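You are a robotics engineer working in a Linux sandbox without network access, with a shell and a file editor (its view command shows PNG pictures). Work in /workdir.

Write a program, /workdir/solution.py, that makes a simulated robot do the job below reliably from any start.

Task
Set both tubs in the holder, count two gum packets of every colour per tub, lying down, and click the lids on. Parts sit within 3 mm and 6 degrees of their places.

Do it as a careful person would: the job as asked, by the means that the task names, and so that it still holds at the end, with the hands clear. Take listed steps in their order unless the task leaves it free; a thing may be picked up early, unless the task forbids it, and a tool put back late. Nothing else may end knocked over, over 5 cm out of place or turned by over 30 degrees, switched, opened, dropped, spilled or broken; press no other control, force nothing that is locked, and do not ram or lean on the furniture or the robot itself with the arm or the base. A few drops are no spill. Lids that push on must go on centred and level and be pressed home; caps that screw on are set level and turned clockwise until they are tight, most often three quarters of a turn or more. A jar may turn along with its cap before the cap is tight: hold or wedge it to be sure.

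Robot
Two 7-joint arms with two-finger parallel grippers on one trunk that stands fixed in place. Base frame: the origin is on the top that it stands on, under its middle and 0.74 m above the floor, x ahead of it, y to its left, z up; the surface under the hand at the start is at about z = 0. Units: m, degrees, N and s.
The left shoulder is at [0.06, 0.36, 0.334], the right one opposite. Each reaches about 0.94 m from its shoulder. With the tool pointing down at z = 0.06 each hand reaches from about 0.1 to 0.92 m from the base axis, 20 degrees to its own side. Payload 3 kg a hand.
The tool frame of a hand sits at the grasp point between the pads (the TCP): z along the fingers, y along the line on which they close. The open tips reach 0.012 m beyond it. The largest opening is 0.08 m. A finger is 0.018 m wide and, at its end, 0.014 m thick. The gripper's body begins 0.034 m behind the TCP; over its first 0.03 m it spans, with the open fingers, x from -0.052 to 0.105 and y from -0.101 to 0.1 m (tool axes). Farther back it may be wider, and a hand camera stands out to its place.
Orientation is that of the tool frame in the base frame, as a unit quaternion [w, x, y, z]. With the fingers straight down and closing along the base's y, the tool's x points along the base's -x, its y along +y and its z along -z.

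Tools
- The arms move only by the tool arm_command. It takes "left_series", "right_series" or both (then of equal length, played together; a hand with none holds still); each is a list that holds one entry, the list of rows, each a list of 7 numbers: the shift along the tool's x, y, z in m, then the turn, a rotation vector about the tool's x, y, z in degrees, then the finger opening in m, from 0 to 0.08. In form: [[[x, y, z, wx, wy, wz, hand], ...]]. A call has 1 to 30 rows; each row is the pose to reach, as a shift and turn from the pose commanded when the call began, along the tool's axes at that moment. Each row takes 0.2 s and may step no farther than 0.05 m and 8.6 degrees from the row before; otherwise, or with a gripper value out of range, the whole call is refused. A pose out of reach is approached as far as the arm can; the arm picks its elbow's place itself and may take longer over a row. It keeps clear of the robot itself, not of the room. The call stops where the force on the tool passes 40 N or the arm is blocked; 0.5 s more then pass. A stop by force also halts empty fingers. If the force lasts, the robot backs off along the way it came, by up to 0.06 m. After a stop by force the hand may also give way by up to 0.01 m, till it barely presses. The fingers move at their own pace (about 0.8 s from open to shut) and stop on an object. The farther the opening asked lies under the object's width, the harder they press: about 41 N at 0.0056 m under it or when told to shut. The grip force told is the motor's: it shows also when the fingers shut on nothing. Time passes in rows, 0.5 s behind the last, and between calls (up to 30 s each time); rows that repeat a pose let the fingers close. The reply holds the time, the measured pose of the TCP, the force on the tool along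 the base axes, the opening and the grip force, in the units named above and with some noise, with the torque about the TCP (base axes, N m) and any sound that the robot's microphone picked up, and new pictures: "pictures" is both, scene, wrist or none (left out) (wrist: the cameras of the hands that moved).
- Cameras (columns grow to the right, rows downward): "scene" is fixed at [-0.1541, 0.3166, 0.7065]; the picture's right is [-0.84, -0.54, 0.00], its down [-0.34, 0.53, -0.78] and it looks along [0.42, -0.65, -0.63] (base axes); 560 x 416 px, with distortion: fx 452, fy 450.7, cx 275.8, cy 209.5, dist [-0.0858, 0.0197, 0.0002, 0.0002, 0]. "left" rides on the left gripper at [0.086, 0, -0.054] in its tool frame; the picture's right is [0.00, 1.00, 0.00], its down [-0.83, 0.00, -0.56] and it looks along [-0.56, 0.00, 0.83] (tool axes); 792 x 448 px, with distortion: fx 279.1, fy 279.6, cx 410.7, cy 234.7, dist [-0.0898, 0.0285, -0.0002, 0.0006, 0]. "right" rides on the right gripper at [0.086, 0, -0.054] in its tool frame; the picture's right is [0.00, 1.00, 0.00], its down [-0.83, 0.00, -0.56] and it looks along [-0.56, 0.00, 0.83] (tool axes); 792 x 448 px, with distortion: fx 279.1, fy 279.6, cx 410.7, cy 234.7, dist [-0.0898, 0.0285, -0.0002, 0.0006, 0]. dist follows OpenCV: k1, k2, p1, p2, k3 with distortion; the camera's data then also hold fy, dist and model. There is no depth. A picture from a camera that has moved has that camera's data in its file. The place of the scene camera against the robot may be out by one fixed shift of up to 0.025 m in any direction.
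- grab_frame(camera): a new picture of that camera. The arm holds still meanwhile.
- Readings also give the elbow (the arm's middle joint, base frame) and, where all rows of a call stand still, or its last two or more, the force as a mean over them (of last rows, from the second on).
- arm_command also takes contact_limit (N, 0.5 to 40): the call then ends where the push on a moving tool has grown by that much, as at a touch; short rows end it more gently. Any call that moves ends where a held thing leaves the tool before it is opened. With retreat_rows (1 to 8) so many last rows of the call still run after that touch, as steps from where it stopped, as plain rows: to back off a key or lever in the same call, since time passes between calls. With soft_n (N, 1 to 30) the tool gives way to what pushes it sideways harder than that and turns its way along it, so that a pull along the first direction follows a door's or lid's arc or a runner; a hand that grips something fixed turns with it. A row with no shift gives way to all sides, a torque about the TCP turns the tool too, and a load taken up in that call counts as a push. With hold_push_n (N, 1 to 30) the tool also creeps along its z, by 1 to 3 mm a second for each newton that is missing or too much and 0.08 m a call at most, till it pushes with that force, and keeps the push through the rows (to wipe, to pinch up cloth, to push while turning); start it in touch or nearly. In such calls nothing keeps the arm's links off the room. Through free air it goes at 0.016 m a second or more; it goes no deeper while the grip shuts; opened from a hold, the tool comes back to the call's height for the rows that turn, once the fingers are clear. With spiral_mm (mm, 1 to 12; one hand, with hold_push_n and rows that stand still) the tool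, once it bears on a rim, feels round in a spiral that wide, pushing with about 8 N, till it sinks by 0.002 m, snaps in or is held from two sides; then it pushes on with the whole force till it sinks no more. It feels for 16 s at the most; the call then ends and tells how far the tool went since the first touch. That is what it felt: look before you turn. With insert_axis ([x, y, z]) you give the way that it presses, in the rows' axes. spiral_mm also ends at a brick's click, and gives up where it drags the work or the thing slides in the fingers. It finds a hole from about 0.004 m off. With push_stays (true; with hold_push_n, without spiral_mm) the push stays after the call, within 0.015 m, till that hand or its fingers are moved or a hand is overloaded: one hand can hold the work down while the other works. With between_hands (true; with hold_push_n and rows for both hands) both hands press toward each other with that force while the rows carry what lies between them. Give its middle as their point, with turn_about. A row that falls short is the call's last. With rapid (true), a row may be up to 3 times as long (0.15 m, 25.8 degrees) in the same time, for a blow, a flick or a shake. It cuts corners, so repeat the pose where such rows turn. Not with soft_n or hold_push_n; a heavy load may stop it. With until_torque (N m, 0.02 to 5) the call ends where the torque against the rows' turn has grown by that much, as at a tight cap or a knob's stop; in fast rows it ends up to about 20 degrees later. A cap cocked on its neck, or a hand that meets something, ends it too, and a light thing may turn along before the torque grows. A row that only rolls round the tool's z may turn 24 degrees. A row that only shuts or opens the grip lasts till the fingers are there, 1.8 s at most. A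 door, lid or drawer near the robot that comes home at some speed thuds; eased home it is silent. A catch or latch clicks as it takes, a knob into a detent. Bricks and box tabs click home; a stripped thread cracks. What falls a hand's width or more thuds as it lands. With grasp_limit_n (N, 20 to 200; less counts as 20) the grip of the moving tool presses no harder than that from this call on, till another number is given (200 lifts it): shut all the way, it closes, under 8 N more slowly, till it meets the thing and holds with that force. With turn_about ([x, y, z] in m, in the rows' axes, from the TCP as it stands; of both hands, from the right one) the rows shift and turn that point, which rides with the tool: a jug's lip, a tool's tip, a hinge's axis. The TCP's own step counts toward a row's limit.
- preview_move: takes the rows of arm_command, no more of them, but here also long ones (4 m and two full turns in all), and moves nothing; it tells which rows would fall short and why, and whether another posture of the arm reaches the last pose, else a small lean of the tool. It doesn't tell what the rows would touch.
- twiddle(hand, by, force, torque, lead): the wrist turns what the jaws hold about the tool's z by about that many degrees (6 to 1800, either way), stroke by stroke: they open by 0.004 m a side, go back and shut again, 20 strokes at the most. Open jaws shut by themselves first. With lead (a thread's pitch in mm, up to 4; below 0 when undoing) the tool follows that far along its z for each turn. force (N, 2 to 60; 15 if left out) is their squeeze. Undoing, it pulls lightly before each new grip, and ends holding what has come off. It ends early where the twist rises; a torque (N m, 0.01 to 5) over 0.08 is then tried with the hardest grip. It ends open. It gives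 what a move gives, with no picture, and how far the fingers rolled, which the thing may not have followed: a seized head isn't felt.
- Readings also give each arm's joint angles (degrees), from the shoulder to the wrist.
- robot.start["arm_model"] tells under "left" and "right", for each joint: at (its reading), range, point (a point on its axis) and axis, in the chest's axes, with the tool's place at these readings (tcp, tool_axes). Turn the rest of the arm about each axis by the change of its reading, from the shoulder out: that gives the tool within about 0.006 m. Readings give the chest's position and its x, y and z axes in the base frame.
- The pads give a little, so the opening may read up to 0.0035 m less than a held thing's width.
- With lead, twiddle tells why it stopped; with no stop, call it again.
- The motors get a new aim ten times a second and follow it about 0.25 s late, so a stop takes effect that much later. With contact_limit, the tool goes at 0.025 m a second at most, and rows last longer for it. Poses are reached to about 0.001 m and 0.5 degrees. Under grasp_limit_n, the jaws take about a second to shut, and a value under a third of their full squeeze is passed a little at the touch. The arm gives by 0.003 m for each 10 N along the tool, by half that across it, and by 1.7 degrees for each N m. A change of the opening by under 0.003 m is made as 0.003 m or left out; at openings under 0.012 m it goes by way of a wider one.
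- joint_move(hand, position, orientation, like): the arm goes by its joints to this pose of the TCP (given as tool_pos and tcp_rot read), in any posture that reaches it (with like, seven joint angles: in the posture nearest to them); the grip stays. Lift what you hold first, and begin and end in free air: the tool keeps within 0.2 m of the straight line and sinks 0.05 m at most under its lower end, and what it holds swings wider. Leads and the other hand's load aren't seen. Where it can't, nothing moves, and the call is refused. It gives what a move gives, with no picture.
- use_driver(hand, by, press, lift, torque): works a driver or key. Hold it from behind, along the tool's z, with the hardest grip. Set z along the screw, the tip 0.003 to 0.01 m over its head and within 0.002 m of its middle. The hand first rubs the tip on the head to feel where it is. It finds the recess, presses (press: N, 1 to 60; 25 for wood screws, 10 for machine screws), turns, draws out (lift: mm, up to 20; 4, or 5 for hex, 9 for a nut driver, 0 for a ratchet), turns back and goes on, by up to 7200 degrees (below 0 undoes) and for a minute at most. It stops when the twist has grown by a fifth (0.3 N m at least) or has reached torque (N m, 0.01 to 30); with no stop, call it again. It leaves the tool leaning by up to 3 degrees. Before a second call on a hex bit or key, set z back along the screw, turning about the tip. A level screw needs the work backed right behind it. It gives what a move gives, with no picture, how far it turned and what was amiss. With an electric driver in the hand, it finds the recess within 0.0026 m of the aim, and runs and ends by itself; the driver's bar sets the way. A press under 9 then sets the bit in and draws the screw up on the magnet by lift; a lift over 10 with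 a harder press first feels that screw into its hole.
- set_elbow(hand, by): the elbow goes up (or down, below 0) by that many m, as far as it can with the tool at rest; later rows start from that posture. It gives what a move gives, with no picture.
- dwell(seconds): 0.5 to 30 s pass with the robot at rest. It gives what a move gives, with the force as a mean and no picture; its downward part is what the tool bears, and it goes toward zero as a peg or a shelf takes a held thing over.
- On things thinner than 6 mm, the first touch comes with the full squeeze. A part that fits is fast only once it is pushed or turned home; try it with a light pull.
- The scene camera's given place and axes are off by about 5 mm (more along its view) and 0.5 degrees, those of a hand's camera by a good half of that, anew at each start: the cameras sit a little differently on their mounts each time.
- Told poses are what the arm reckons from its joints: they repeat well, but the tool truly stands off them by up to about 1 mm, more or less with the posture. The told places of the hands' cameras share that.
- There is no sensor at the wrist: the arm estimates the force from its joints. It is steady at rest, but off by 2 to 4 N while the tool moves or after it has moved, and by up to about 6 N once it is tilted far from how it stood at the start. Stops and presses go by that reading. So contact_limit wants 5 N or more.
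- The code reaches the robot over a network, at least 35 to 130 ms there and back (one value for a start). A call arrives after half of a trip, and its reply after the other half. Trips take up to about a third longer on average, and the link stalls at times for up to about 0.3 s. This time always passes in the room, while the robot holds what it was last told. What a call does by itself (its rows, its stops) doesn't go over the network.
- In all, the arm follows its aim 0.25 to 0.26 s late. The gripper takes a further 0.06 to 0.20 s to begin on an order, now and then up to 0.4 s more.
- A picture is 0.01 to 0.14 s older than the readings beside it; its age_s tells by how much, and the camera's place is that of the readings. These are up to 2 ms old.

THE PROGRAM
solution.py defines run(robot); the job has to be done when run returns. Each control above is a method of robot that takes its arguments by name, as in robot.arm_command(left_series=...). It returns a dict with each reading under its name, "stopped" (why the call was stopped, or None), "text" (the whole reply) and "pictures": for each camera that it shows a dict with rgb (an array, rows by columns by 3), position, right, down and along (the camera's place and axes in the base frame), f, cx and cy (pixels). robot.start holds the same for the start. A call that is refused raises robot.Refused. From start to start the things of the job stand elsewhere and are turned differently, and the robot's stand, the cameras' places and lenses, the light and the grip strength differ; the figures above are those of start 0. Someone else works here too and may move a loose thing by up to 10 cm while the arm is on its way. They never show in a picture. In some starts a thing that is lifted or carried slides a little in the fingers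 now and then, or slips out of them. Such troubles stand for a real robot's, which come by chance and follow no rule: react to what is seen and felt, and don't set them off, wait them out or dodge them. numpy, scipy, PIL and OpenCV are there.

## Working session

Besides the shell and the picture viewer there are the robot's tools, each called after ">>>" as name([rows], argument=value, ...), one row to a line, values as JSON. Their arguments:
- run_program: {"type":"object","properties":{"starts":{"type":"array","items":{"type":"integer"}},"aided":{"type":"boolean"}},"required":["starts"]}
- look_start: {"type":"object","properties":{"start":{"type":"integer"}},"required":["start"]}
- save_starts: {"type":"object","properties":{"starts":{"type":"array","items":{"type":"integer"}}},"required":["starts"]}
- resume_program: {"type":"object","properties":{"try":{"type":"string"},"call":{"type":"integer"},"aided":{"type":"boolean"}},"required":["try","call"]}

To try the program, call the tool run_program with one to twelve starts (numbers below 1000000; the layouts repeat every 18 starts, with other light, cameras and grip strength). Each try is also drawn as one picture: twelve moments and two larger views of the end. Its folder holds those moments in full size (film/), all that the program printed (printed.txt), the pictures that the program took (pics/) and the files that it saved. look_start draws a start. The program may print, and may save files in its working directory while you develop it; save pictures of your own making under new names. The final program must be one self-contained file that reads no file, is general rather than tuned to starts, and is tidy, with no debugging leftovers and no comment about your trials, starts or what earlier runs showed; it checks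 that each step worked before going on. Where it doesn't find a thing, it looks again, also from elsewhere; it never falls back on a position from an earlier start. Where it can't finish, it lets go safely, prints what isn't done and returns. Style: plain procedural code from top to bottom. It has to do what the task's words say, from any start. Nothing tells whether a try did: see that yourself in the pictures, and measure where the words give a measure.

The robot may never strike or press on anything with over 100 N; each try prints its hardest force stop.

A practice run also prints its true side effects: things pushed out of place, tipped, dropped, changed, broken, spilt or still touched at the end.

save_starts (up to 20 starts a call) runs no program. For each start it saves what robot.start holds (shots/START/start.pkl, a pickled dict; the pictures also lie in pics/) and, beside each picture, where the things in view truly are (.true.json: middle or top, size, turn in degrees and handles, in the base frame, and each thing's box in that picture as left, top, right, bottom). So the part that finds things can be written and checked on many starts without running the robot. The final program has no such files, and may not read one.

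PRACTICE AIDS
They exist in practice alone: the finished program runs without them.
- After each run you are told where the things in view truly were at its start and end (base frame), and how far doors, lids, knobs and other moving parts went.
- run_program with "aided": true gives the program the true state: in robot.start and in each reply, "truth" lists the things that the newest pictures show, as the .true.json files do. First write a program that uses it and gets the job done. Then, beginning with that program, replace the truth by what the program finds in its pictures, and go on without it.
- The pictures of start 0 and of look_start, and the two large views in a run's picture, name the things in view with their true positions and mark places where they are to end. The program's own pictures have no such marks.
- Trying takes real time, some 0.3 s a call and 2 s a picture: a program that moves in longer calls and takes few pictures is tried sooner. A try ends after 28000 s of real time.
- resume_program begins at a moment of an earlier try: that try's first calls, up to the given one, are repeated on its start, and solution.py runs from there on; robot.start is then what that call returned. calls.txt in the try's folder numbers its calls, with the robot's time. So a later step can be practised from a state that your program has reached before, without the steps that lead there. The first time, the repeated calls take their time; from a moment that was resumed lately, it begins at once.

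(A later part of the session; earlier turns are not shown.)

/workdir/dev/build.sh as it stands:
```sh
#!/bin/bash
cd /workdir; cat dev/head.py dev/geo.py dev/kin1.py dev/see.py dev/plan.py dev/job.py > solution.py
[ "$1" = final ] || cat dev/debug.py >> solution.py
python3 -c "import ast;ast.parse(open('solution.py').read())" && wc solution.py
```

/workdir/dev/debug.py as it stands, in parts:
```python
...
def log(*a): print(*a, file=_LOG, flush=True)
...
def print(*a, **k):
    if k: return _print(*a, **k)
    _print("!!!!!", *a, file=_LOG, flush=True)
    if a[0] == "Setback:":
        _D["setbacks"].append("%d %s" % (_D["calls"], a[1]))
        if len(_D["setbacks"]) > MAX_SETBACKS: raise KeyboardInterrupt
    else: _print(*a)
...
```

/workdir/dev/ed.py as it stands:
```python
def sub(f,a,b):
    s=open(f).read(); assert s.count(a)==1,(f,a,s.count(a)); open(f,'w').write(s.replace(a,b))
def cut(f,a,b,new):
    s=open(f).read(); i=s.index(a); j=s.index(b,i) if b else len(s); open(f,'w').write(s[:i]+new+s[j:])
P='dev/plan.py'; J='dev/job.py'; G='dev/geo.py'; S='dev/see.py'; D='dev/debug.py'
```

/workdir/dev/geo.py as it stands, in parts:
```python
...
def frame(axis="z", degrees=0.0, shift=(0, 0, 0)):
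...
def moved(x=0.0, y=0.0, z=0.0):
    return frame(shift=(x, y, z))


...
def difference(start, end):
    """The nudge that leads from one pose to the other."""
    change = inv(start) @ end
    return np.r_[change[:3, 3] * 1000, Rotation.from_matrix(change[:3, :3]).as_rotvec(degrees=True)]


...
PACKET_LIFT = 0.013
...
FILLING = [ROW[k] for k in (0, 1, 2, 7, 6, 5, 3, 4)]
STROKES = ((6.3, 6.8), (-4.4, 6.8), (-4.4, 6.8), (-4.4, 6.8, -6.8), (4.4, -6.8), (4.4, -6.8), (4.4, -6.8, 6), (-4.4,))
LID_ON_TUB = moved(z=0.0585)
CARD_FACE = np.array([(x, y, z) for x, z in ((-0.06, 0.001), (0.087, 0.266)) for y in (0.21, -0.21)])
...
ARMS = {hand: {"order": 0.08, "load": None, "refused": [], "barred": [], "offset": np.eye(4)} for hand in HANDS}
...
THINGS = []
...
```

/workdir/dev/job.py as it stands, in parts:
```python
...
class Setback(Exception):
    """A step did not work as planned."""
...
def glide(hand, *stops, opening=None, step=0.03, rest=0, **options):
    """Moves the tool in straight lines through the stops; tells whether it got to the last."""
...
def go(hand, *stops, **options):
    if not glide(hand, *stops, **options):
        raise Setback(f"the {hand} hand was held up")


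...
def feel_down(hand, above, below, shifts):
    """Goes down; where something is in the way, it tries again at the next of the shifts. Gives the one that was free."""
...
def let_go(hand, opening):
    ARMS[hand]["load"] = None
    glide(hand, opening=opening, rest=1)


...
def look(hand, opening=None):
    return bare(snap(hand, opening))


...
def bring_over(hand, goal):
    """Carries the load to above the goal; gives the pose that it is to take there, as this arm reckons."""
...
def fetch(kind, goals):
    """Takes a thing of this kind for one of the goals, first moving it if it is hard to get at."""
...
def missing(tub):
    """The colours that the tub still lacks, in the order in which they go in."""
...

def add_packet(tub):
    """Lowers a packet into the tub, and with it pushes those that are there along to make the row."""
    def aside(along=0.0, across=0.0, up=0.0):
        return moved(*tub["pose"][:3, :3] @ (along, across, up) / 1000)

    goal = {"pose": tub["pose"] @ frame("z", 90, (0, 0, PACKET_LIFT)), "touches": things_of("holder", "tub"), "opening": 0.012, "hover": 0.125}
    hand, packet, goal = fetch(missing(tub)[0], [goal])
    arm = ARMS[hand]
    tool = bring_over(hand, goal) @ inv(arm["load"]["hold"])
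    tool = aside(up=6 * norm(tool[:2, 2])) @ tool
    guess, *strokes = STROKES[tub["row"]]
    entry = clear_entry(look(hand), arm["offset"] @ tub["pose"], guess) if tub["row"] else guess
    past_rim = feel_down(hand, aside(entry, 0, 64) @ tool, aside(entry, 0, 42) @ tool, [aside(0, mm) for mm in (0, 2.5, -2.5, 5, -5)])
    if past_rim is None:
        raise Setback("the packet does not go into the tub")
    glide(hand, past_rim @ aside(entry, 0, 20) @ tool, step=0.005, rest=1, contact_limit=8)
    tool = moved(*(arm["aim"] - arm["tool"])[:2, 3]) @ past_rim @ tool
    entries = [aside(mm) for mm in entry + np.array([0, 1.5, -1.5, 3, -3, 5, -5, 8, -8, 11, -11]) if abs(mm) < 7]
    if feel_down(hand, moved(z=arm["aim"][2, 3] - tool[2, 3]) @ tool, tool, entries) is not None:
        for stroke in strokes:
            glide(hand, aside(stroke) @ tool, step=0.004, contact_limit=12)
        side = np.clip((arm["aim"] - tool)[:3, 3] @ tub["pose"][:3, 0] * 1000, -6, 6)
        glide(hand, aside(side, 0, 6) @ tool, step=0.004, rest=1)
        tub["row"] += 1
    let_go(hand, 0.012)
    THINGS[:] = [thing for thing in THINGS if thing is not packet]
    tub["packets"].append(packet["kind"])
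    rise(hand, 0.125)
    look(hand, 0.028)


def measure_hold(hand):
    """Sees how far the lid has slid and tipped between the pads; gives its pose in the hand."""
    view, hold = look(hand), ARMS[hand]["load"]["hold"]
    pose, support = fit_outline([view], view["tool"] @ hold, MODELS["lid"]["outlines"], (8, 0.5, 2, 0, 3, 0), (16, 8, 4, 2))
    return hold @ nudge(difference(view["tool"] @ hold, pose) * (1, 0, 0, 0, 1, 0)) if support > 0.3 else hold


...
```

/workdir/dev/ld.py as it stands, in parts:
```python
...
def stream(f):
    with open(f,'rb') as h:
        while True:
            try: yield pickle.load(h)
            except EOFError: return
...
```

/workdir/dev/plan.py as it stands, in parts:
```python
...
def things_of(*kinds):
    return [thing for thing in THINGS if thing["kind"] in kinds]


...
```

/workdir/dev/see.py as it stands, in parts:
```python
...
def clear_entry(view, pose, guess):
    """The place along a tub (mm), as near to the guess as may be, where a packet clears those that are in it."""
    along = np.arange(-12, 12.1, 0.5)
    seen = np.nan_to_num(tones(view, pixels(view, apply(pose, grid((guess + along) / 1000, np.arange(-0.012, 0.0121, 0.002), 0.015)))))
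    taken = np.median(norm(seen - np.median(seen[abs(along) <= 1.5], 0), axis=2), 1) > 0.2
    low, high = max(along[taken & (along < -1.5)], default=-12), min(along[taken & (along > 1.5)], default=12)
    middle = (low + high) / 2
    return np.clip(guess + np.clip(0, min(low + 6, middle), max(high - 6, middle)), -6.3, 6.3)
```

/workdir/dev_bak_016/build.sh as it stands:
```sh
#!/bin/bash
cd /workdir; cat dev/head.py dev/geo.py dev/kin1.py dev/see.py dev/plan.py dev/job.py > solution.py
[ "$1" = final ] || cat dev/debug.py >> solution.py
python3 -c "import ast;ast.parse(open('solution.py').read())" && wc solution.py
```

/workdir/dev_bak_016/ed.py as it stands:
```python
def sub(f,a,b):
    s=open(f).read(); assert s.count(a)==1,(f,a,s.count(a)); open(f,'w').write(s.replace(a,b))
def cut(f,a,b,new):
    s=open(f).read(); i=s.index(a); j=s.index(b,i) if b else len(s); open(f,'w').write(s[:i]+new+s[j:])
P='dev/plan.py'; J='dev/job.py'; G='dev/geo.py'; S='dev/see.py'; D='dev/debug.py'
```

>>> run_program(starts=[2,6,10,13], aided=true)

```text
start 2: the program ran to its end; ended at 1305 s after 760 calls; force stops 0; side effects: none; picture: runs/017_start2/film.png
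truly, at the start (base frame, m): clear gum tub middle [0.524, 0.272, 0.033], turned 173.0 degrees; thick gum packet middle [0.33, -0.244, 0.019], turned -36.0 degrees; thick gum packet middle [0.303, -0.282, 0.019], turned -36.0 degrees; thick gum packet middle [0.239, 0.216, 0.019], turned -11.0 degrees; thick gum packet middle [0.334, 0.291, 0.019], turned -11.0 degrees; thick gum packet middle [0.325, 0.245, 0.019], turned -11.0 degrees; thick gum packet middle [0.316, 0.2, 0.019], turned -11.0 degrees; thick gum packet middle [0.266, 0.351, 0.019], turned -11.0 degrees; thick gum packet middle [0.257, 0.306, 0.019], turned -11.0 degrees; clear gum tub middle [0.428, -0.064, 0.033], turned 151.0 degrees; thick gum packet middle [0.25, -0.357, 0.019], turned -36.0 degrees; thick gum packet middle [0.314, -0.402, 0.019], turned -36.0 degrees; thick gum packet middle [0.394, -0.29, 0.019], turned -36.0 degrees; thick gum packet middle [0.367, -0.327, 0.019], turned -36.0 degrees; thick gum packet middle [0.277, -0.319, 0.019], turned -36.0 degrees; thick gum packet middle [0.34, -0.365, 0.019], turned -36.0 degrees
truly, at the end (base frame, m): clear gum tub middle [0.524, 0.272, 0.033], turned 173.0 degrees; thick gum packet middle [0.461, 0.143, 0.004], turned -99.0 degrees; thick gum packet middle [0.302, -0.283, 0.019], turned -36.0 degrees; thick gum packet middle [0.24, 0.215, 0.019], turned -12.0 degrees; thick gum packet middle [0.335, 0.289, 0.019], turned -11.0 degrees; thick gum packet middle [0.326, 0.244, 0.019], turned -11.0 degrees; thick gum packet middle [0.317, 0.199, 0.019], turned -12.0 degrees; thick gum packet middle [0.268, 0.35, 0.019], turned -11.0 degrees; thick gum packet middle [0.259, 0.305, 0.019], turned -11.0 degrees; clear gum tub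 middle [0.428, -0.064, 0.033], turned 151.0 degrees; thick gum packet middle [0.249, -0.358, 0.019], turned -36.0 degrees; thick gum packet middle [0.312, -0.403, 0.019], turned -36.0 degrees; thick gum packet middle [0.399, 0.151, 0.011], turned 90.0 degrees; thick gum packet middle [0.365, -0.329, 0.019], turned -36.0 degrees; thick gum packet middle [0.403, -0.2, 0.011], turned 0.0 degrees; thick gum packet middle [0.339, -0.366, 0.019], turned -36.0 degrees
{6: [25, 0], 8.5: [28, 0], 11.5: [27, 0], 14.5: [37, 1]}
Both tubs are filled and closed.
calls 760 pics 78 real 1089s cpu 147s setbacks 0 []

start 6: the program ran to its end; ended at 1388 s after 836 calls; force stops 0; side effects: none; picture: runs/017_start6/film.png
truly, at the start (base frame, m): clear gum tub middle [0.441, -0.207, 0.033], turned -133.0 degrees; thick gum packet middle [0.162, -0.574, 0.019], turned 37.0 degrees; thick gum packet middle [0.189, -0.611, 0.019], turned 37.0 degrees; thick gum packet middle [0.143, -0.211, 0.019], turned -25.0 degrees; thick gum packet middle [0.252, -0.161, 0.019], turned -25.0 degrees; thick gum packet middle [0.233, -0.202, 0.019], turned -25.0 degrees; thick gum packet middle [0.213, -0.244, 0.019], turned -25.0 degrees; thick gum packet middle [0.201, -0.086, 0.019], turned -25.0 degrees; thick gum packet middle [0.182, -0.127, 0.019], turned -25.0 degrees; clear gum tub middle [0.417, -0.377, 0.033], turned -3.0 degrees; thick gum packet middle [0.244, -0.685, 0.019], turned 37.0 degrees; thick gum packet middle [0.307, -0.638, 0.019], turned 37.0 degrees; thick gum packet middle [0.224, -0.528, 0.019], turned 37.0 degrees; thick gum packet middle [0.252, -0.565, 0.019], turned 37.0 degrees; thick gum packet middle [0.217, -0.648, 0.019],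 turned 37.0 degrees; thick gum packet middle [0.279, -0.602, 0.019], turned 37.0 degrees
truly, at the end (base frame, m): clear gum tub middle [0.441, -0.207, 0.033], turned -133.0 degrees; thick gum packet middle [0.142, -0.212, 0.019], turned -26.0 degrees; thick gum packet middle [0.253, -0.163, 0.019], turned -25.0 degrees; thick gum packet middle [0.232, -0.204, 0.019], turned -26.0 degrees; thick gum packet middle [0.211, -0.245, 0.019], turned -26.0 degrees; thick gum packet middle [0.202, -0.088, 0.019], turned -25.0 degrees; thick gum packet middle [0.184, -0.129, 0.019], turned -25.0 degrees; clear gum tub middle [0.417, -0.377, 0.033], turned -3.0 degrees; thick gum packet middle [0.398, -0.05, 0.011], turned 0.0 degrees; thick gum packet middle [0.347, 0.0, 0.011], turned -180.0 degrees; thick gum packet middle [0.222, -0.528, 0.019], turned 36.0 degrees; thick gum packet middle [0.25, -0.565, 0.019], turned 36.0 degrees; thick gum packet middle [0.278, -0.602, 0.019], turned 36.0 degrees; thick gum packet middle [0.163, -0.171, 0.019], turned -26.0 degrees; thick gum packet middle [0.301, -0.049, 0.011], turned -180.0 degrees; red tub lid middle [0.421, 0.071, 0.008], turned -124.0 degrees
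{6: [32, 0], 8.5: [34, 0], 11.5: [41, 0], 14.5: [28, 0]}
Both tubs are filled and closed.
calls 836 pics 78 real 1132s cpu 128s setbacks 0 []

start 10: the program ran to its end; ended at 1933 s after 1228 calls; force stops 0; side effects: none; picture: runs/017_start10/film.png
truly, at the start (base frame, m): clear gum tub middle [0.482, 0.265, 0.033], turned 39.0 degrees; thick gum packet middle [0.208, -0.293, 0.019], turned -7.0 degrees; thick gum packet middle [0.202, -0.338, 0.019], turned -7.0 degrees; thick gum packet middle [0.28, 0.017, 0.019], turned 25.0 degrees; thick gum packet middle [0.312, 0.133, 0.019], turned 25.0 degrees; thick gum packet middle [0.332, 0.091, 0.019], turned 25.0 degrees; thick gum packet middle [0.351, 0.049, 0.019], turned 25.0 degrees; thick gum packet middle [0.222, 0.142, 0.019], turned 25.0 degrees; thick gum packet middle [0.242, 0.1, 0.019], turned 25.0 degrees; clear gum tub middle [0.432, -0.248, 0.033], turned 5.0 degrees; thick gum packet middle [0.192, -0.43, 0.019], turned -7.0 degrees; thick gum packet middle [0.269, -0.439, 0.019], turned -7.0 degrees; thick gum packet middle [0.285, -0.302, 0.019], turned -7.0 degrees; thick gum packet middle [0.28, -0.347, 0.019], turned -7.0 degrees; thick gum packet middle [0.197, -0.384, 0.019], turned -7.0 degrees; thick gum packet middle [0.275, -0.393, 0.019], turned -7.0 degrees
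truly, at the end (base frame, m): clear gum tub middle [0.482, 0.265, 0.033], turned 39.0 degrees; thick gum packet middle [0.508, 0.106, 0.004], turned 91.0 degrees; thick gum packet middle [0.203, -0.338, 0.019], turned -7.0 degrees; thick gum packet middle [0.205, -0.039, 0.004], turned 180.0 degrees; thick gum packet middle [0.2, -0.213, 0.004], turned -179.0 degrees; thick gum packet middle [0.2, -0.103, 0.011], turned 1.0 degrees; thick gum packet middle [0.45, 0.014, 0.004], turned 170.0 degrees; thick gum packet middle [0.565, 0.1, 0.004], turned 90.0 degrees; thick gum packet middle [0.461, 0.1, 0.004], turned -90.0 degrees; clear gum tub middle [0.432, -0.248, 0.033], turned 5.0 degrees; thick gum packet middle [0.191, -0.429, 0.019], turned -7.0 degrees; thick gum packet middle [0.268, -0.439, 0.019], turned -7.0 degrees; thick gum packet middle [0.413, 0.146, 0.004], turned 96.0 degrees; thick gum packet middle [0.279, -0.348, 0.019], turned -7.0 degrees; thick gum packet middle [0.197, -0.384, 0.019], turned -7.0 degrees; thick gum packet middle [0.274, -0.394, 0.019], turned -7.0 degrees
{6: [55, 0], 8.5: [58, 5], 11.5: [48, 1], 14.5: [52, 2]}
Both tubs are filled and closed.
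calls 1228 pics 97 real 1490s cpu 68s setbacks 0 []

start 13: the program ran to its end; ended at 860 s after 475 calls; force stops 0; side effects: none; picture: runs/017_start13/film.png
truly, at the start (base frame, m): clear gum tub middle [0.397, -0.191, 0.033], turned 92.0 degrees; thick gum packet middle [0.205, -0.413, 0.019], turned -20.0 degrees; thick gum packet middle [0.189, -0.456, 0.019], turned -20.0 degrees; thick gum packet middle [0.275, -0.022, 0.019], turned 37.0 degrees; thick gum packet middle [0.281, 0.099, 0.019], turned 37.0 degrees; thick gum packet middle [0.309, 0.062, 0.019], turned 37.0 degrees; thick gum packet middle [0.337, 0.026, 0.019], turned 37.0 degrees; thick gum packet middle [0.192, 0.088, 0.019], turned 37.0 degrees; thick gum packet middle [0.22, 0.051, 0.019], turned 37.0 degrees; clear gum tub middle [0.155, -0.193, 0.033], turned -91.0 degrees; thick gum packet middle [0.158, -0.543, 0.019], turned -20.0 degrees; thick gum packet middle [0.232, -0.569, 0.019], turned -20.0 degrees; thick gum packet middle [0.278, -0.439, 0.019], turned -20.0 degrees; thick gum packet middle [0.263, -0.483, 0.019], turned -20.0 degrees; thick gum packet middle [0.174, -0.499, 0.019], turned -20.0 degrees; thick gum packet middle [0.247, -0.526, 0.019], turned -20.0 degrees
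truly, at the end (base frame, m): clear gum tub middle [0.397, -0.191, 0.033], turned 92.0 degrees; thick gum packet middle [0.204, -0.408, 0.019], turned -20.0 degrees; thick gum packet middle [0.189, -0.452, 0.019], turned -20.0 degrees; thick gum packet middle [0.4, 0.11, 0.004], turned 0.0 degrees; thick gum packet middle [0.279, 0.101, 0.019], turned 38.0 degrees; thick gum packet middle [0.307, 0.064, 0.019], turned 38.0 degrees; thick gum packet middle [0.448, 0.076, 0.004], turned 172.0 degrees; thick gum packet middle [0.19, 0.091, 0.019], turned 38.0 degrees; thick gum packet middle [0.218, 0.054, 0.019], turned 38.0 degrees; clear gum tub middle [0.155, -0.193, 0.033], turned -91.0 degrees; thick gum packet middle [0.156, -0.538, 0.019], turned -21.0 degrees; thick gum packet middle [0.229, -0.564, 0.019], turned -21.0 degrees; thick gum packet middle [0.277, -0.435, 0.019], turned -20.0 degrees; thick gum packet middle [0.261, -0.478, 0.019], turned -20.0 degrees; thick gum packet middle [0.173, -0.495, 0.019], turned -20.0 degrees; thick gum packet middle [0.245, -0.521, 0.019], turned -20.0 degrees
{6: [16, 0], 8.5: [7, 0], 11.5: [14, 1], 14.5: [12, 1]}
Both tubs are filled and closed.
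calls 475 pics 75 real 781s cpu 139s setbacks 0 []
```

```bash
cd /workdir; for r in runs/017*; do echo $r; grep "## slid" $r/log.txt | awk '{printf "%s(%.1f %.1f %.1f) ", $3,$5,$6,$NF}' | tr -d '[]'; echo;  grep "## slid" $r/log.txt | cut -c9-80 | head -16 | awk 'NR%4==1'; done; grep -n -B5 "## drop.*True" runs/017_start10/log.txt | grep -v "^--" | cut -c1-120 | sed -n 1,24p; grep "## drop" runs/017_start10/log.txt | awk '{n++; if($4=="True"){printf "%d:%s ", n,$3; n=0}}'
```

```text
runs/017_start10
rack(0.4 0.7 -0.1) rack(0.0 0.0 -0.6) rack(0.3 0.0 0.2) rack(0.6 -0.1 0.1) rack(0.1 0.0 0.2) rack(0.5 0.9 0.0) rack(-0.1 0.0 -0.4) rack(0.2 0.0 0.2) lid(0.6 -0.1 0.5) lid(0.2 0.0 -0.5) lid(0.3 -0.4 -0.1) lid(0.7 0.0 -0.4) lid(-0.9 0.0 0.3) lid(0.4 0.0 -0.3) lid(1.1 -0.7 -0.5) lid(0.1 0.0 0.1) 
rack [ 0.421   0.7054  0.      0.      0.     -0.1439]
rack [1.3163 0.0537 0.     0.     0.     0.2046]
lid [ 0.5854 -0.082   0.      0.      0.      0.4683]
lid [-0.7837 -0.8701  0.      0.      0.      0.3028]
runs/017_start13
rack(1.0 0.0 0.3) rack(0.6 0.0 0.3) rack(1.2 0.0 0.0) rack(0.1 0.4 -0.1) rack(1.3 0.1 -0.1) rack(2.4 0.1 -0.4) rack(0.3 0.0 0.4) rack(0.3 -0.0 -0.0) lid(0.5 -0.2 -0.3) lid(0.1 0.0 -0.2) lid(0.8 -0.5 0.3) lid(-0.2 0.0 0.7) lid(-0.8 0.0 0.0) lid(-0.9 0.0 0.3) lid(-0.4 0.0 -0.2) lid(0.6 0.0 0.2) 
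rack [-0.1332  0.9592  0.      0.      0.      0.3474]
rack [ 1.3456  0.0887  0.      0.      0.     -0.0775]
lid [ 0.508  -0.2198  0.      0.      0.     -0.3306]
lid [-0.9649 -0.8478  0.      0.      0.      0.232 ]
runs/017_start2
rack(0.2 -0.6 -0.2) rack(0.5 -0.0 -0.2) rack(0.0 0.0 0.1) rack(0.6 -1.3 0.0) rack(0.7 -0.3 0.3) rack(0.4 -1.7 -0.5) rack(0.0 -1.1 0.0) rack(1.8 -0.7 -0.2) lid(0.2 0.0 0.2) lid(1.5 0.0 0.1) lid(-0.6 0.0 -0.0) lid(1.1 0.0 0.5) lid(0.0 0.0 -0.0) lid(1.0 -0.4 -0.1) lid(-0.9 0.0 -0.1) lid(-0.6 0.0 -0.3) 
rack [ 0.1803 -0.5545  0.      0.      0.     -0.2106]
rack [ 0.683  -0.277   0.      0.      0.      0.2799]
lid [-1.7095  0.156   0.      0.      0.      0.2479]
lid [-0.2907  0.0266  0.      0.      0.     -0.0446]
runs/017_start6
rack(1.0 0.0 0.0) rack(0.9 0.0 -0.2) rack(1.0 0.0 -0.2) rack(0.6 0.0 0.1) rack(0.2 -1.9 0.1) rack(-1.8 0.0 0.1) rack(0.0 -0.8 0.6) rack(0.3 -0.2 0.1) lid(1.7 0.0 0.1) lid(1.0 0.0 0.1) lid(1.3 0.0 0.0) lid(1.0 0.0 0.1) lid(0.3 0.0 -0.2) lid(1.3 0.0 -0.2) lid(0.2 -0.4 -0.2) lid(0.6 -0.5 0.2) 
rack [-0.9067  0.9761  0.      0.      0.      0.0088]
rack [ 0.2163 -1.9081  0.      0.      0.      0.1064]
lid [-2.0384  1.7094  0.      0.      0.      0.0764]
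lid [-1.121   0.3058  0.      0.      0.     -0.1682]
383-## drop 14.5 False
384-264 t479 series<keep_trying arm_c r [0.4498, 0.0002, 0.0412] F [0.9, 0.3, -1.3] op 0.0071 [35, 28, 6, 130, -8, 22, -
385-265 t480 series<keep_trying arm_c r [0.4498, 0.0001, 0.0412] F [0.9, 0.3, -1.4] op 0.0122 [35, 28, 6, 130, -8, 22, -
386-266 t482 series<keep_trying arm_c r [0.4501, 0.0001, 0.0266] F [1.1, 0.5, -1.2] op 0.0281 [36, 31, 6, 129, -9, 21, -
387-267 t484 series<keep_trying arm_c r [0.4501, -0.0, 0.0265] F [1.2, 0.6, -0.8] op 0.0 [36, 31, 6, 129, -9, 21, -131] 
388:## drop 14.5 True
438-## drop 14.5 False
439-308 t551 series<keep_trying arm_c l [0.1992, -0.1522, 0.0352] F [2.0, 1.8, -1.0] op 0.0073 [63, 30, 10, 129, -14, 22
440-309 t553 series<keep_trying arm_c l [0.1992, -0.1523, 0.0351] F [2.0, 1.8, -0.9] op 0.0123 [63, 30, 10, 129, -14, 22
441-310 t554 series<keep_trying arm_c l [0.1993, -0.1527, 0.0265] F [-0.9, -0.3, 1.4] op 0.0283 [63, 31, 10, 128, -14, 2
442-311 t556 series<keep_trying arm_c l [0.1993, -0.1527, 0.0265] F [-1.0, -0.3, 1.4] op 0.0 [63, 31, 10, 128, -14, 22, 
443:## drop 8.5 True
825-## drop 14.5 False
826-616 t1006 series<keep_trying arm_c l [0.1981, -0.0527, 0.0354] F [-0.6, -0.6, -2.9] op 0.0074 [51, 22, 16, 147, -25,
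827-617 t1007 series<keep_trying arm_c l [0.1981, -0.0528, 0.0353] F [-0.7, -0.7, -2.9] op 0.0125 [51, 22, 16, 147, -25,
828-618 t1009 series<keep_trying arm_c l [0.1983, -0.0526, 0.0264] F [1.1, -1.5, -0.3] op 0.0284 [52, 23, 14, 146, -26, 
829-619 t1010 series<keep_trying arm_c l [0.1983, -0.0526, 0.0264] F [1.1, -1.5, -0.5] op 0.0 [52, 23, 14, 146, -26, 12,
830:## drop 8.5 True
966-## drop 6.0 False
967-728 t1170 series<keep_trying arm_c l [0.3955, 0.1501, 0.0379] F [-0.2, -0.7, -1.8] op 0.007 [29, 17, 2, 155, -4, 8, 
968-729 t1171 series<keep_trying arm_c l [0.3955, 0.15, 0.0378] F [-0.2, -0.8, -1.8] op 0.012 [29, 17, 2, 155, -4, 8, -5
969-730 t1173 series<keep_trying arm_c l [0.396, 0.1491, 0.0268] F [0.8, 0.2, 0.7] op 0.028 [29, 19, 2, 154, -4, 7, -54]
970-731 t1174 series<keep_trying arm_c l [0.396, 0.1492, 0.0268] F [0.7, 0.2, 0.7] op 0.0 [29, 19, 2, 154, -4, 7, -54]  
971:## drop 11.5 True
4:14.5 7:8.5 71:8.5 25:11.5 29:8.5 21:14.5 34:8.5 22:8.5 
```

```bash
cd /workdir; grep -n -B6 -A3 "left the tool\|leaves the tool\|slipped" runs/014_start112/log.txt | cut -c1-260 | head -40; grep -n -B3 -A2 "left the tool\|leaves the tool\|slipped" runs/009_start23/log.txt | cut -c1-260 | head -20; echo; for r in runs/01[4-6]*; do python3 - $r <<'EOF'
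import sys,re
out=[]
for l in open(sys.argv[1]+'/log.txt'):
    m=re.match(r'\s+hold err\[(\S+) (\S+) (\S+) mm (\S+) deg tilt (\S+)\]',l)
    if m:
        x,y,z,a,t=[float(v) if v!='None' else 0 for v in m.groups()]
        if (x*x+y*y)**.5>4.5 or min(abs(t-90),abs(t))>4: out.append((x,y,z,a,t))
print(sys.argv[1][5:],out[:6])
EOF
done | grep -v "\[\]"
```

```text
122-     refit tub True [0.73] (0.5870 0.2576 0.0000 y28.1) moved 0.6 err[-1.0 0.6 0.0 mm 0.1 deg tilt 0] 0.0s
123-81 t162 take<shift arm_c r [0.5548, 0.2399, 0.056] F [-0.3, -1.0, -0.9] op 0.0263 [57, 65, -11, 58, 12, 58, 108]   
124-82 t163 take<shift arm_c r [0.5548, 0.2399, 0.056] F [-0.2, -0.8, -0.7] op 0.0025 [57, 65, -11, 58, 12, 58, 108]   
125-83 t164 take<shift arm_c r [0.5548, 0.2395, 0.0682] F [-1.1, -0.4, -2.8] op 0.0025 [57, 63, -11, 58, 12, 59, 108]   
126-84 t166 rise<take arm_c r [0.5547, 0.2395, 0.1398] F [-1.7, -3.3, -2.2] op 0.0025 [58, 57, -12, 60, 11, 64, 108]   
127-85 t169 hop<travel joint r [0.455, 0.2592, 0.2335] F [0.9, 0.5, -2.4] op 0.0025 [55, 40, 3, 75, -2, 66, -23] like-off 2  
128:86 t171 hop<travel joint r [0.4614, 0.263, 0.2254] F [-1.4, -1.5, -1.7] op 0.0 [54, 42, 4, 72, -3, 67, -38] like-off 130 STOP stopped (right hand): the held thing left the tool; the commanded pose is now the measured one {'heard': 'thud'}
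129-!!!!! Setback: the tub is not in the right hand
130-===== recover
131-===== seat_tub
18-lower right 140.5 [0.2712, 0.0166, 0.0483] F [-0.3, 5.6, 0.4] op 0.0069 25.8  {}
19-    [(-26, 1, 16, 0, 180), (-3, 1, 30, 0, 91), (0, 1, 41, 90, 0), (8, -2, 16, 0, 180), (22, 1, 23, 1, 90), (32, 1, 23, 0, 90)]
20-    [(-26, 1, 16, 0, 180), (-3, 1, 30, 0, 91), (0, 1, 41, 90, 0), (8, -2, 16, 0, 180), (22, 1, 23, 1, 90), (32, 1, 23, 0, 90)]
21:lower right 155.7 [0.2704, 0.0153, 0.048] F [0.7, 0.8, 1.2] op 0.0 25.4 stopped in row 9 (right hand): the held thing left the tool; the comma {}
22-    [(-26, 1, 16, 0, 180), (0, 1, 41, 90, 0), (8, -2, 16, 0, 180), (10, 3, 24, 0, 0), (24, 1, 23, 0, 90), (32, 1, 23, 0, 90)]
23-    [(-26, 1, 16, 0, 180), (0, 1, 41, 90, 0), (8, -2, 16, 0, 180), (8, 2, 24, 0, 0), (24, 1, 23, 0, 90), (32, 1, 23, 0, 90)]

014_start108 [(-0.9, -5.4, 86.0, -0.1, 90.0)]
014_start109 [(3.3, -7.2, 86.1, 0.0, 90.0), (1.6, -5.2, 86.1, -0.1, 90.0)]
014_start110 [(-0.2, -12.8, 86.1, 0.2, 90.0)]
014_start111 [(-5.1, -0.1, 0.1, 0.1, 0.0), (6.7, -10.6, 85.7, 0.9, 90.0), (6.7, -18.9, 86.0, 0.9, 90.0), (-119.8, -33.9, 101.3, 1.3, 90.0), (7.1, -18.6, 86.0, 0.5, 90.0), (-120.1, -35.3, 100.9, 1.3, 90.0)]
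014_start112 [(-120.9, -27.1, 100.8, 44.8, 90.0), (0.7, -5.9, 86.5, 0.2, 90.0)]
014_start113 [(-1.6, -7.0, 85.8, -0.1, 90.0), (-1.2, -12.3, 85.9, -0.3, 90.0)]
014_start114 [(-3.3, -5.6, 85.8, 1.2, 90.0), (-4.4, 7.6, 86.2, 1.0, 90.0)]
014_start115 [(-4.1, -6.4, 85.6, 0.0, 90.0), (115.1, -72.7, 104.6, 21.0, 90.0), (-4.1, -6.8, 85.9, -0.3, 90.0), (-1.2, 0.4, 1.0, -1.3, 85.0)]
014_start116 [(-3.1, -3.5, 86.4, -0.1, 90.0), (-3.2, -8.9, 85.6, -0.3, 90.0), (79.0, 101.0, 100.6, 89.2, 90.0), (-3.3, -8.7, 85.7, -1.0, 90.0)]
014_start117 [(1.6, -4.3, 86.3, -0.6, 90.0)]
014_start118 [(0.1, -8.3, 86.1, -0.3, 90.0)]
014_start119 [(0.2, -5.3, 85.9, -0.5, 90.0), (0.8, -12.4, 85.9, -0.3, 90.0)]
016_start132 [(3.1, -5.6, 78.2, 3.8, 90.0)]
016_start133 [(-1.0, -13.3, 86.2, 0.0, 90.0), (1.0, 7.0, 86.1, 0.3, 90.0)]
016_start134 [(-1.2, -11.0, 86.4, -0.3, 90.0)]
016_start135 [(-4.1, -3.3, 86.1, -0.7, 90.0)]
016_start136 [(0.5, 9.5, 86.4, -0.1, 90.0), (-1.2, 0.2, 1.7, -0.4, 95.0)]
016_start137 [(6.5, -14.7, 85.6, 0.3, 90.0), (6.9, -15.0, 85.8, 0.1, 90.0)]
016_start138 [(1.7, -6.0, 86.6, -0.3, 90.0), (0.7, -5.5, 86.3, -0.2, 90.0)]
016_start139 [(2.1, -5.7, 85.7, 0.1, 90.0), (0.6, 8.3, 86.1, 0.0, 90.0)]
016_start140 [(-1.7, -7.3, 85.4, 0.2, 90.0), (-0.6, -5.2, 85.8, 0.1, 90.0)]
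016_start141 [(1.0, -7.8, 86.1, 0.0, 90.0), (1.0, -13.1, 86.4, -1.0, 90.0)]
016_start143 [(-1.0, -8.6, 86.3, 0.3, 90.0), (-0.8, -11.6, 86.3, 0.2, 90.0), (-0.4, 1.4, 1.1, -0.9, 85.0)]
```

```bash
cd /workdir; cat > /tmp/q.py <<'EOF'
exec(open('/workdir/dev/ld.py').read())
rec=list(stream('runs/014_start112/rec.pkl'))
print(rec[86][2]['text'][:600])
for i in range(80,110):
    r=rec[i][2]
    if isinstance(r,dict) and r.get('truth'):
        print(i,[(t['centre'],t['yaw'],t['tilt']) for t in r['truth'] if t['name'].endswith('tub')])
EOF
python3 /tmp/q.py; cat runs/014_start112/printed.txt | cut -c1-400; grep -h "lid hold" runs/01[56]*/log.txt | cut -c15-90 | awk '{print}' | head -40
```

```text
t: 170.9
left_tool_pos: [-0.0924, 0.7788, 0.3263]
left_tcp_rot: [0.002, -0.416, 0.91, 0.0]
left_ft_force: [-0.8, 0.0, -0.4]
left_wrist_torque: [-0.01, -0.12, -0.01]
left_opening: 0.0801
left_gripper_force: 0.0
left_joint angles: [-102.3, -17.3, -7.4, 138.1, -2.3, 59.0, -59.1]
left_elbow: [0.0531, 0.3422, 0.6599]
right_tool_pos: [0.4614, 0.263, 0.2254]
right_tcp_rot: [0.008, 0.746, -0.666, 0.001]
right_ft_force: [-1.4, -1.5, -1.7]
right_wrist_torque: [0.35, -0.12, 0.04]
right_opening: 0.0
right_gripper_force: 17.3
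right_joint angles: [54.5, 41.8, 3.9, 72.3, -2.8, 66.9, -37.9]
right_elbow: [0.21
80 [([0.588, 0.257, 0.033], 28.0, 0), ([0.319, -0.082, 0.041], -90.0, 0)]
81 [([0.588, 0.257, 0.033], 28.0, 0), ([0.319, -0.082, 0.041], -90.0, 0)]
82 [([0.588, 0.257, 0.033], 28.0, 0), ([0.319, -0.082, 0.041], -90.0, 0)]
83 [([0.588, 0.257, 0.045], 28.0, 0), ([0.319, -0.082, 0.041], -90.0, 0)]
84 [([0.588, 0.257, 0.117], 28.0, 0), ([0.319, -0.082, 0.041], -90.0, 0)]
85 [([0.418, 0.264, 0.21], 172.0, 1), ([0.319, -0.082, 0.041], -90.0, 0)]
86 [([0.418, 0.258, 0.034], -176.0, 1), ([0.319, -0.082, 0.041], -90.0, 0)]
87 [([0.419, 0.258, 0.033], -177.0, 0), ([0.319, -0.082, 0.041], -90.0, 0)]
88 [([0.419, 0.258, 0.033], -177.0, 0), ([0.319, -0.082, 0.041], -90.0, 0)]
89 [([0.419, 0.258, 0.033], -177.0, 0), ([0.319, -0.082, 0.041], -90.0, 0)]
90 [([0.419, 0.258, 0.033], -177.0, 0), ([0.319, -0.082, 0.041], -90.0, 0)]
91 [([0.419, 0.258, 0.033], -177.0, 0), ([0.319, -0.082, 0.041], -90.0, 0)]
92 [([0.419, 0.258, 0.033], -177.0, 0), ([0.319, -0.082, 0.041], -90.0, 0)]
93 [([0.419, 0.258, 0.033], -177.0, 0), ([0.319, -0.082, 0.041], -90.0, 0)]
94 [([0.419, 0.258, 0.033], -177.0, 0), ([0.319, -0.082, 0.041], -90.0, 0)]
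95 [([0.419, 0.258, 0.033], -177.0, 0), ([0.319, -0.082, 0.041], -90.0, 0)]
96 [([0.419, 0.258, 0.033], -177.0, 0), ([0.319, -0.082, 0.041], -90.0, 0)]
97 [([0.419, 0.258, 0.033], -177.0, 0), ([0.319, -0.082, 0.041], -90.0, 0)]
98 [([0.419, 0.258, 0.033], -177.0, 0), ([0.319, -0.082, 0.041], -90.0, 0)]
99 [([0.419, 0.258, 0.033], -177.0, 0), ([0.319, -0.082, 0.041], -90.0, 0)]
100 [([0.419, 0.259, 0.033], -177.0, 0), ([0.319, -0.082, 0.041], -90.0, 0)]
101 [([0.419, 0.259, 0.045], -177.0, 0), ([0.319, -0.082, 0.041], -90.0, 0)]
102 [([0.418, 0.259, 0.12], -177.0, 0), ([0.319, -0.082, 0.041], -90.0, 0)]
103 [([0.319, 0.022, 0.131], 90.0, 0), ([0.319, -0.082, 0.041], -90.0, 0)]
104 [([0.319, 0.022, 0.131], 90.0, 0), ([0.319, -0.082, 0.041], -90.0, 0)]
105 [([0.32, 0.021, 0.077], 90.0, 0), ([0.319, -0.082, 0.041], -90.0, 0)]
106 [([0.32, 0.022, 0.041], 90.0, 0), ([0.319, -0.082, 0.041], -90.0, 0)]
107 [([0.32, 0.022, 0.041], 90.0, 0), ([0.319, -0.082, 0.041], -90.0, 0)]
108 [([0.32, 0.022, 0.041], 90.0, 0), ([0.319, -0.082, 0.041], -90.0, 0)]
109 [([0.32, 0.022, 0.041], 90.0, 0), ([0.319, -0.082, 0.041], -90.0, 0)]
Not done: a white packet is missing from a tub; a lid is not on
calls 527 pics 130 real 947s cpu 37s setbacks 11 ['86 the tub is not in the right hand', '182 the right hand was held up', '228 the right hand was held up', '367 the left hand was held up']
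[-0.597   0.      0.      0.     -0.1227  0.    ] [0.71] 
[-0.1429  0.      0.      0.     -0.8405  0.    ] [0.67] 
[-2.7716 -0.      0.     -0.      0.8405  0.    ] [0.64] 
[ 0.9612  0.      0.      0.     -0.2514  0.    ] [0.69] 
[ 2.7939  0.      0.      0.     -0.2703  0.    ] [0.82] 
[-2.4294 -0.      0.     -0.      0.028   0.    ] [0.71] 
[ 1.5565  0.      0.      0.     -0.0406  0.    ] [0.84] err[-0.1 -0.5 0.3 m
[ 2.0185  0.      0.      0.     -0.4974  0.    ] [0.92] 
[ 3.8001  0.      0.      0.     -0.7202  0.    ] [0.86] 
[ 0.8925  0.      0.      0.     -0.0654  0.    ] [0.78] 
[ 1.61    0.      0.      0.     -0.4896  0.    ] [0.76] 
[ 0.3847  0.      0.     -0.      0.4085  0.    ] [0.69] 
[ 0.9002  0.      0.     -0.      1.5612  0.    ] [0.76] 
[ 2.5845  0.      0.      0.     -0.2949  0.    ] [0.79] 
[ 1.9996  0.      0.      0.     -0.6371  0.    ] [0.62] 
[ 0.8055  0.      0.      0.     -0.3988  0.    ] [0.88] 
[-0.0562  0.     -0.      0.     -1.3112  0.    ] [0.76] 
[ 0.7993  0.      0.      0.     -0.2447  0.    ] [0.8] 
[-0.3448 -0.      0.     -0.      1.0273  0.    ] [0.73] 
[ 0.73    0.      0.      0.     -0.3872  0.    ] [0.84] 
[ 1.1356  0.      0.      0.     -0.5258  0.    ] [0.7] 
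[-2.3094 -0.      0.     -0.      0.7077  0.    ] [0.72] 
```

```bash
cd /workdir; python3 - <<'EOF'
exec(open('dev/ed.py').read())
cut(G,'STROKES = (','LID_ON_TUB','''STROKES = ((5.5,), (-5.5, 8.3), (-5.5, 8.3), (-5.5, 8.3, -8.3), (5.5, -8.3), (5.5, -8.3), (5.5, -8.3, 5.3), (-5.5,))
SWING = 0.35
''')
sub(G,"LID_ON_TUB =","LID_ON_TUB =")
cut(J,'def add_packet(','def measure_hold(','''def add_packet(tub):
    """Lowers a packet into the tub, and with it pushes those that are there along to make the row."""
    def aside(along=0.0, across=0.0, up=0.0):
        """A shift in mm. The hand leans as it goes along, which keeps the fingers off the rim."""
        return middle @ frame("y", -SWING * along, np.array([along, across, up]) / 1000) @ inv(middle)

    goal = {"pose": tub["pose"] @ frame("z", 90, (0, 0, PACKET_LIFT)), "touches": things_of("holder", "tub"), "opening": 0.012, "hover": 0.125}
    hand, packet, goal = fetch(missing(tub)[0], [goal])
    arm, middle = ARMS[hand], ARMS[hand]["offset"] @ tub["pose"] @ moved(z=PACKET_LIFT)
    tool = bring_over(hand, goal) @ inv(arm["load"]["hold"])
    tool = aside(up=10 * norm(tool[:2, 2])) @ tool
    guess, *strokes = STROKES[tub["row"]]
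    entry = clear_entry(look(hand), arm["offset"] @ tub["pose"], guess) if tub["row"] else guess
    past_rim = feel_down(hand, aside(entry, 0, 64) @ tool, aside(entry, 0, 42) @ tool, [aside(0, mm) for mm in (0, 2.5, -2.5, 5, -5)])
    if past_rim is None:
        raise Setback("the packet does not go into the tub")
    glide(hand, past_rim @ aside(entry, 0, 20) @ tool, step=0.005, rest=1, contact_limit=8)
    tool = moved(*(arm["aim"] - arm["tool"])[:2, 3]) @ past_rim @ tool
    entries = [aside(mm) for mm in entry + np.array([0, 1.5, -1.5, 3, -3, 5, -5, 8, -8, 11, -11]) if abs(mm) < 9]
    if feel_down(hand, moved(z=max(arm["aim"][2, 3] - tool[2, 3], 0.018)) @ tool, tool, entries) is not None:
        for stroke in strokes:
            glide(hand, aside(stroke) @ tool, step=0.003, contact_limit=12)
        side = np.clip(difference(middle, arm["aim"] @ inv(tool) @ middle)[0], -5.3, 5.3)
        glide(hand, aside(side) @ tool, aside(side, 0, -2.5) @ tool, step=0.003, rest=1, contact_limit=12)
        tub["row"] += 1
    let_go(hand, 0.012)
    THINGS[:] = [thing for thing in THINGS if thing is not packet]
    tub["packets"].append(packet["kind"])
    go(hand, moved(z=0.012) @ arm["aim"], moved(z=0.125 - tool[2, 3]) @ tool, step=0.02)
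    look(hand, 0.028)


''')
sub(S,"-6.3, 6.3)","-8, 8)")
EOF
grep -n "STROKES\|SWING" dev/geo.py; dev/build.sh
```

```text
119:STROKES = ((5.5,), (-5.5, 8.3), (-5.5, 8.3), (-5.5, 8.3, -8.3), (5.5, -8.3), (5.5, -8.3), (5.5, -8.3, 5.3), (-5.5,))
120:SWING = 0.35
 1603 10147 80046 solution.py
```

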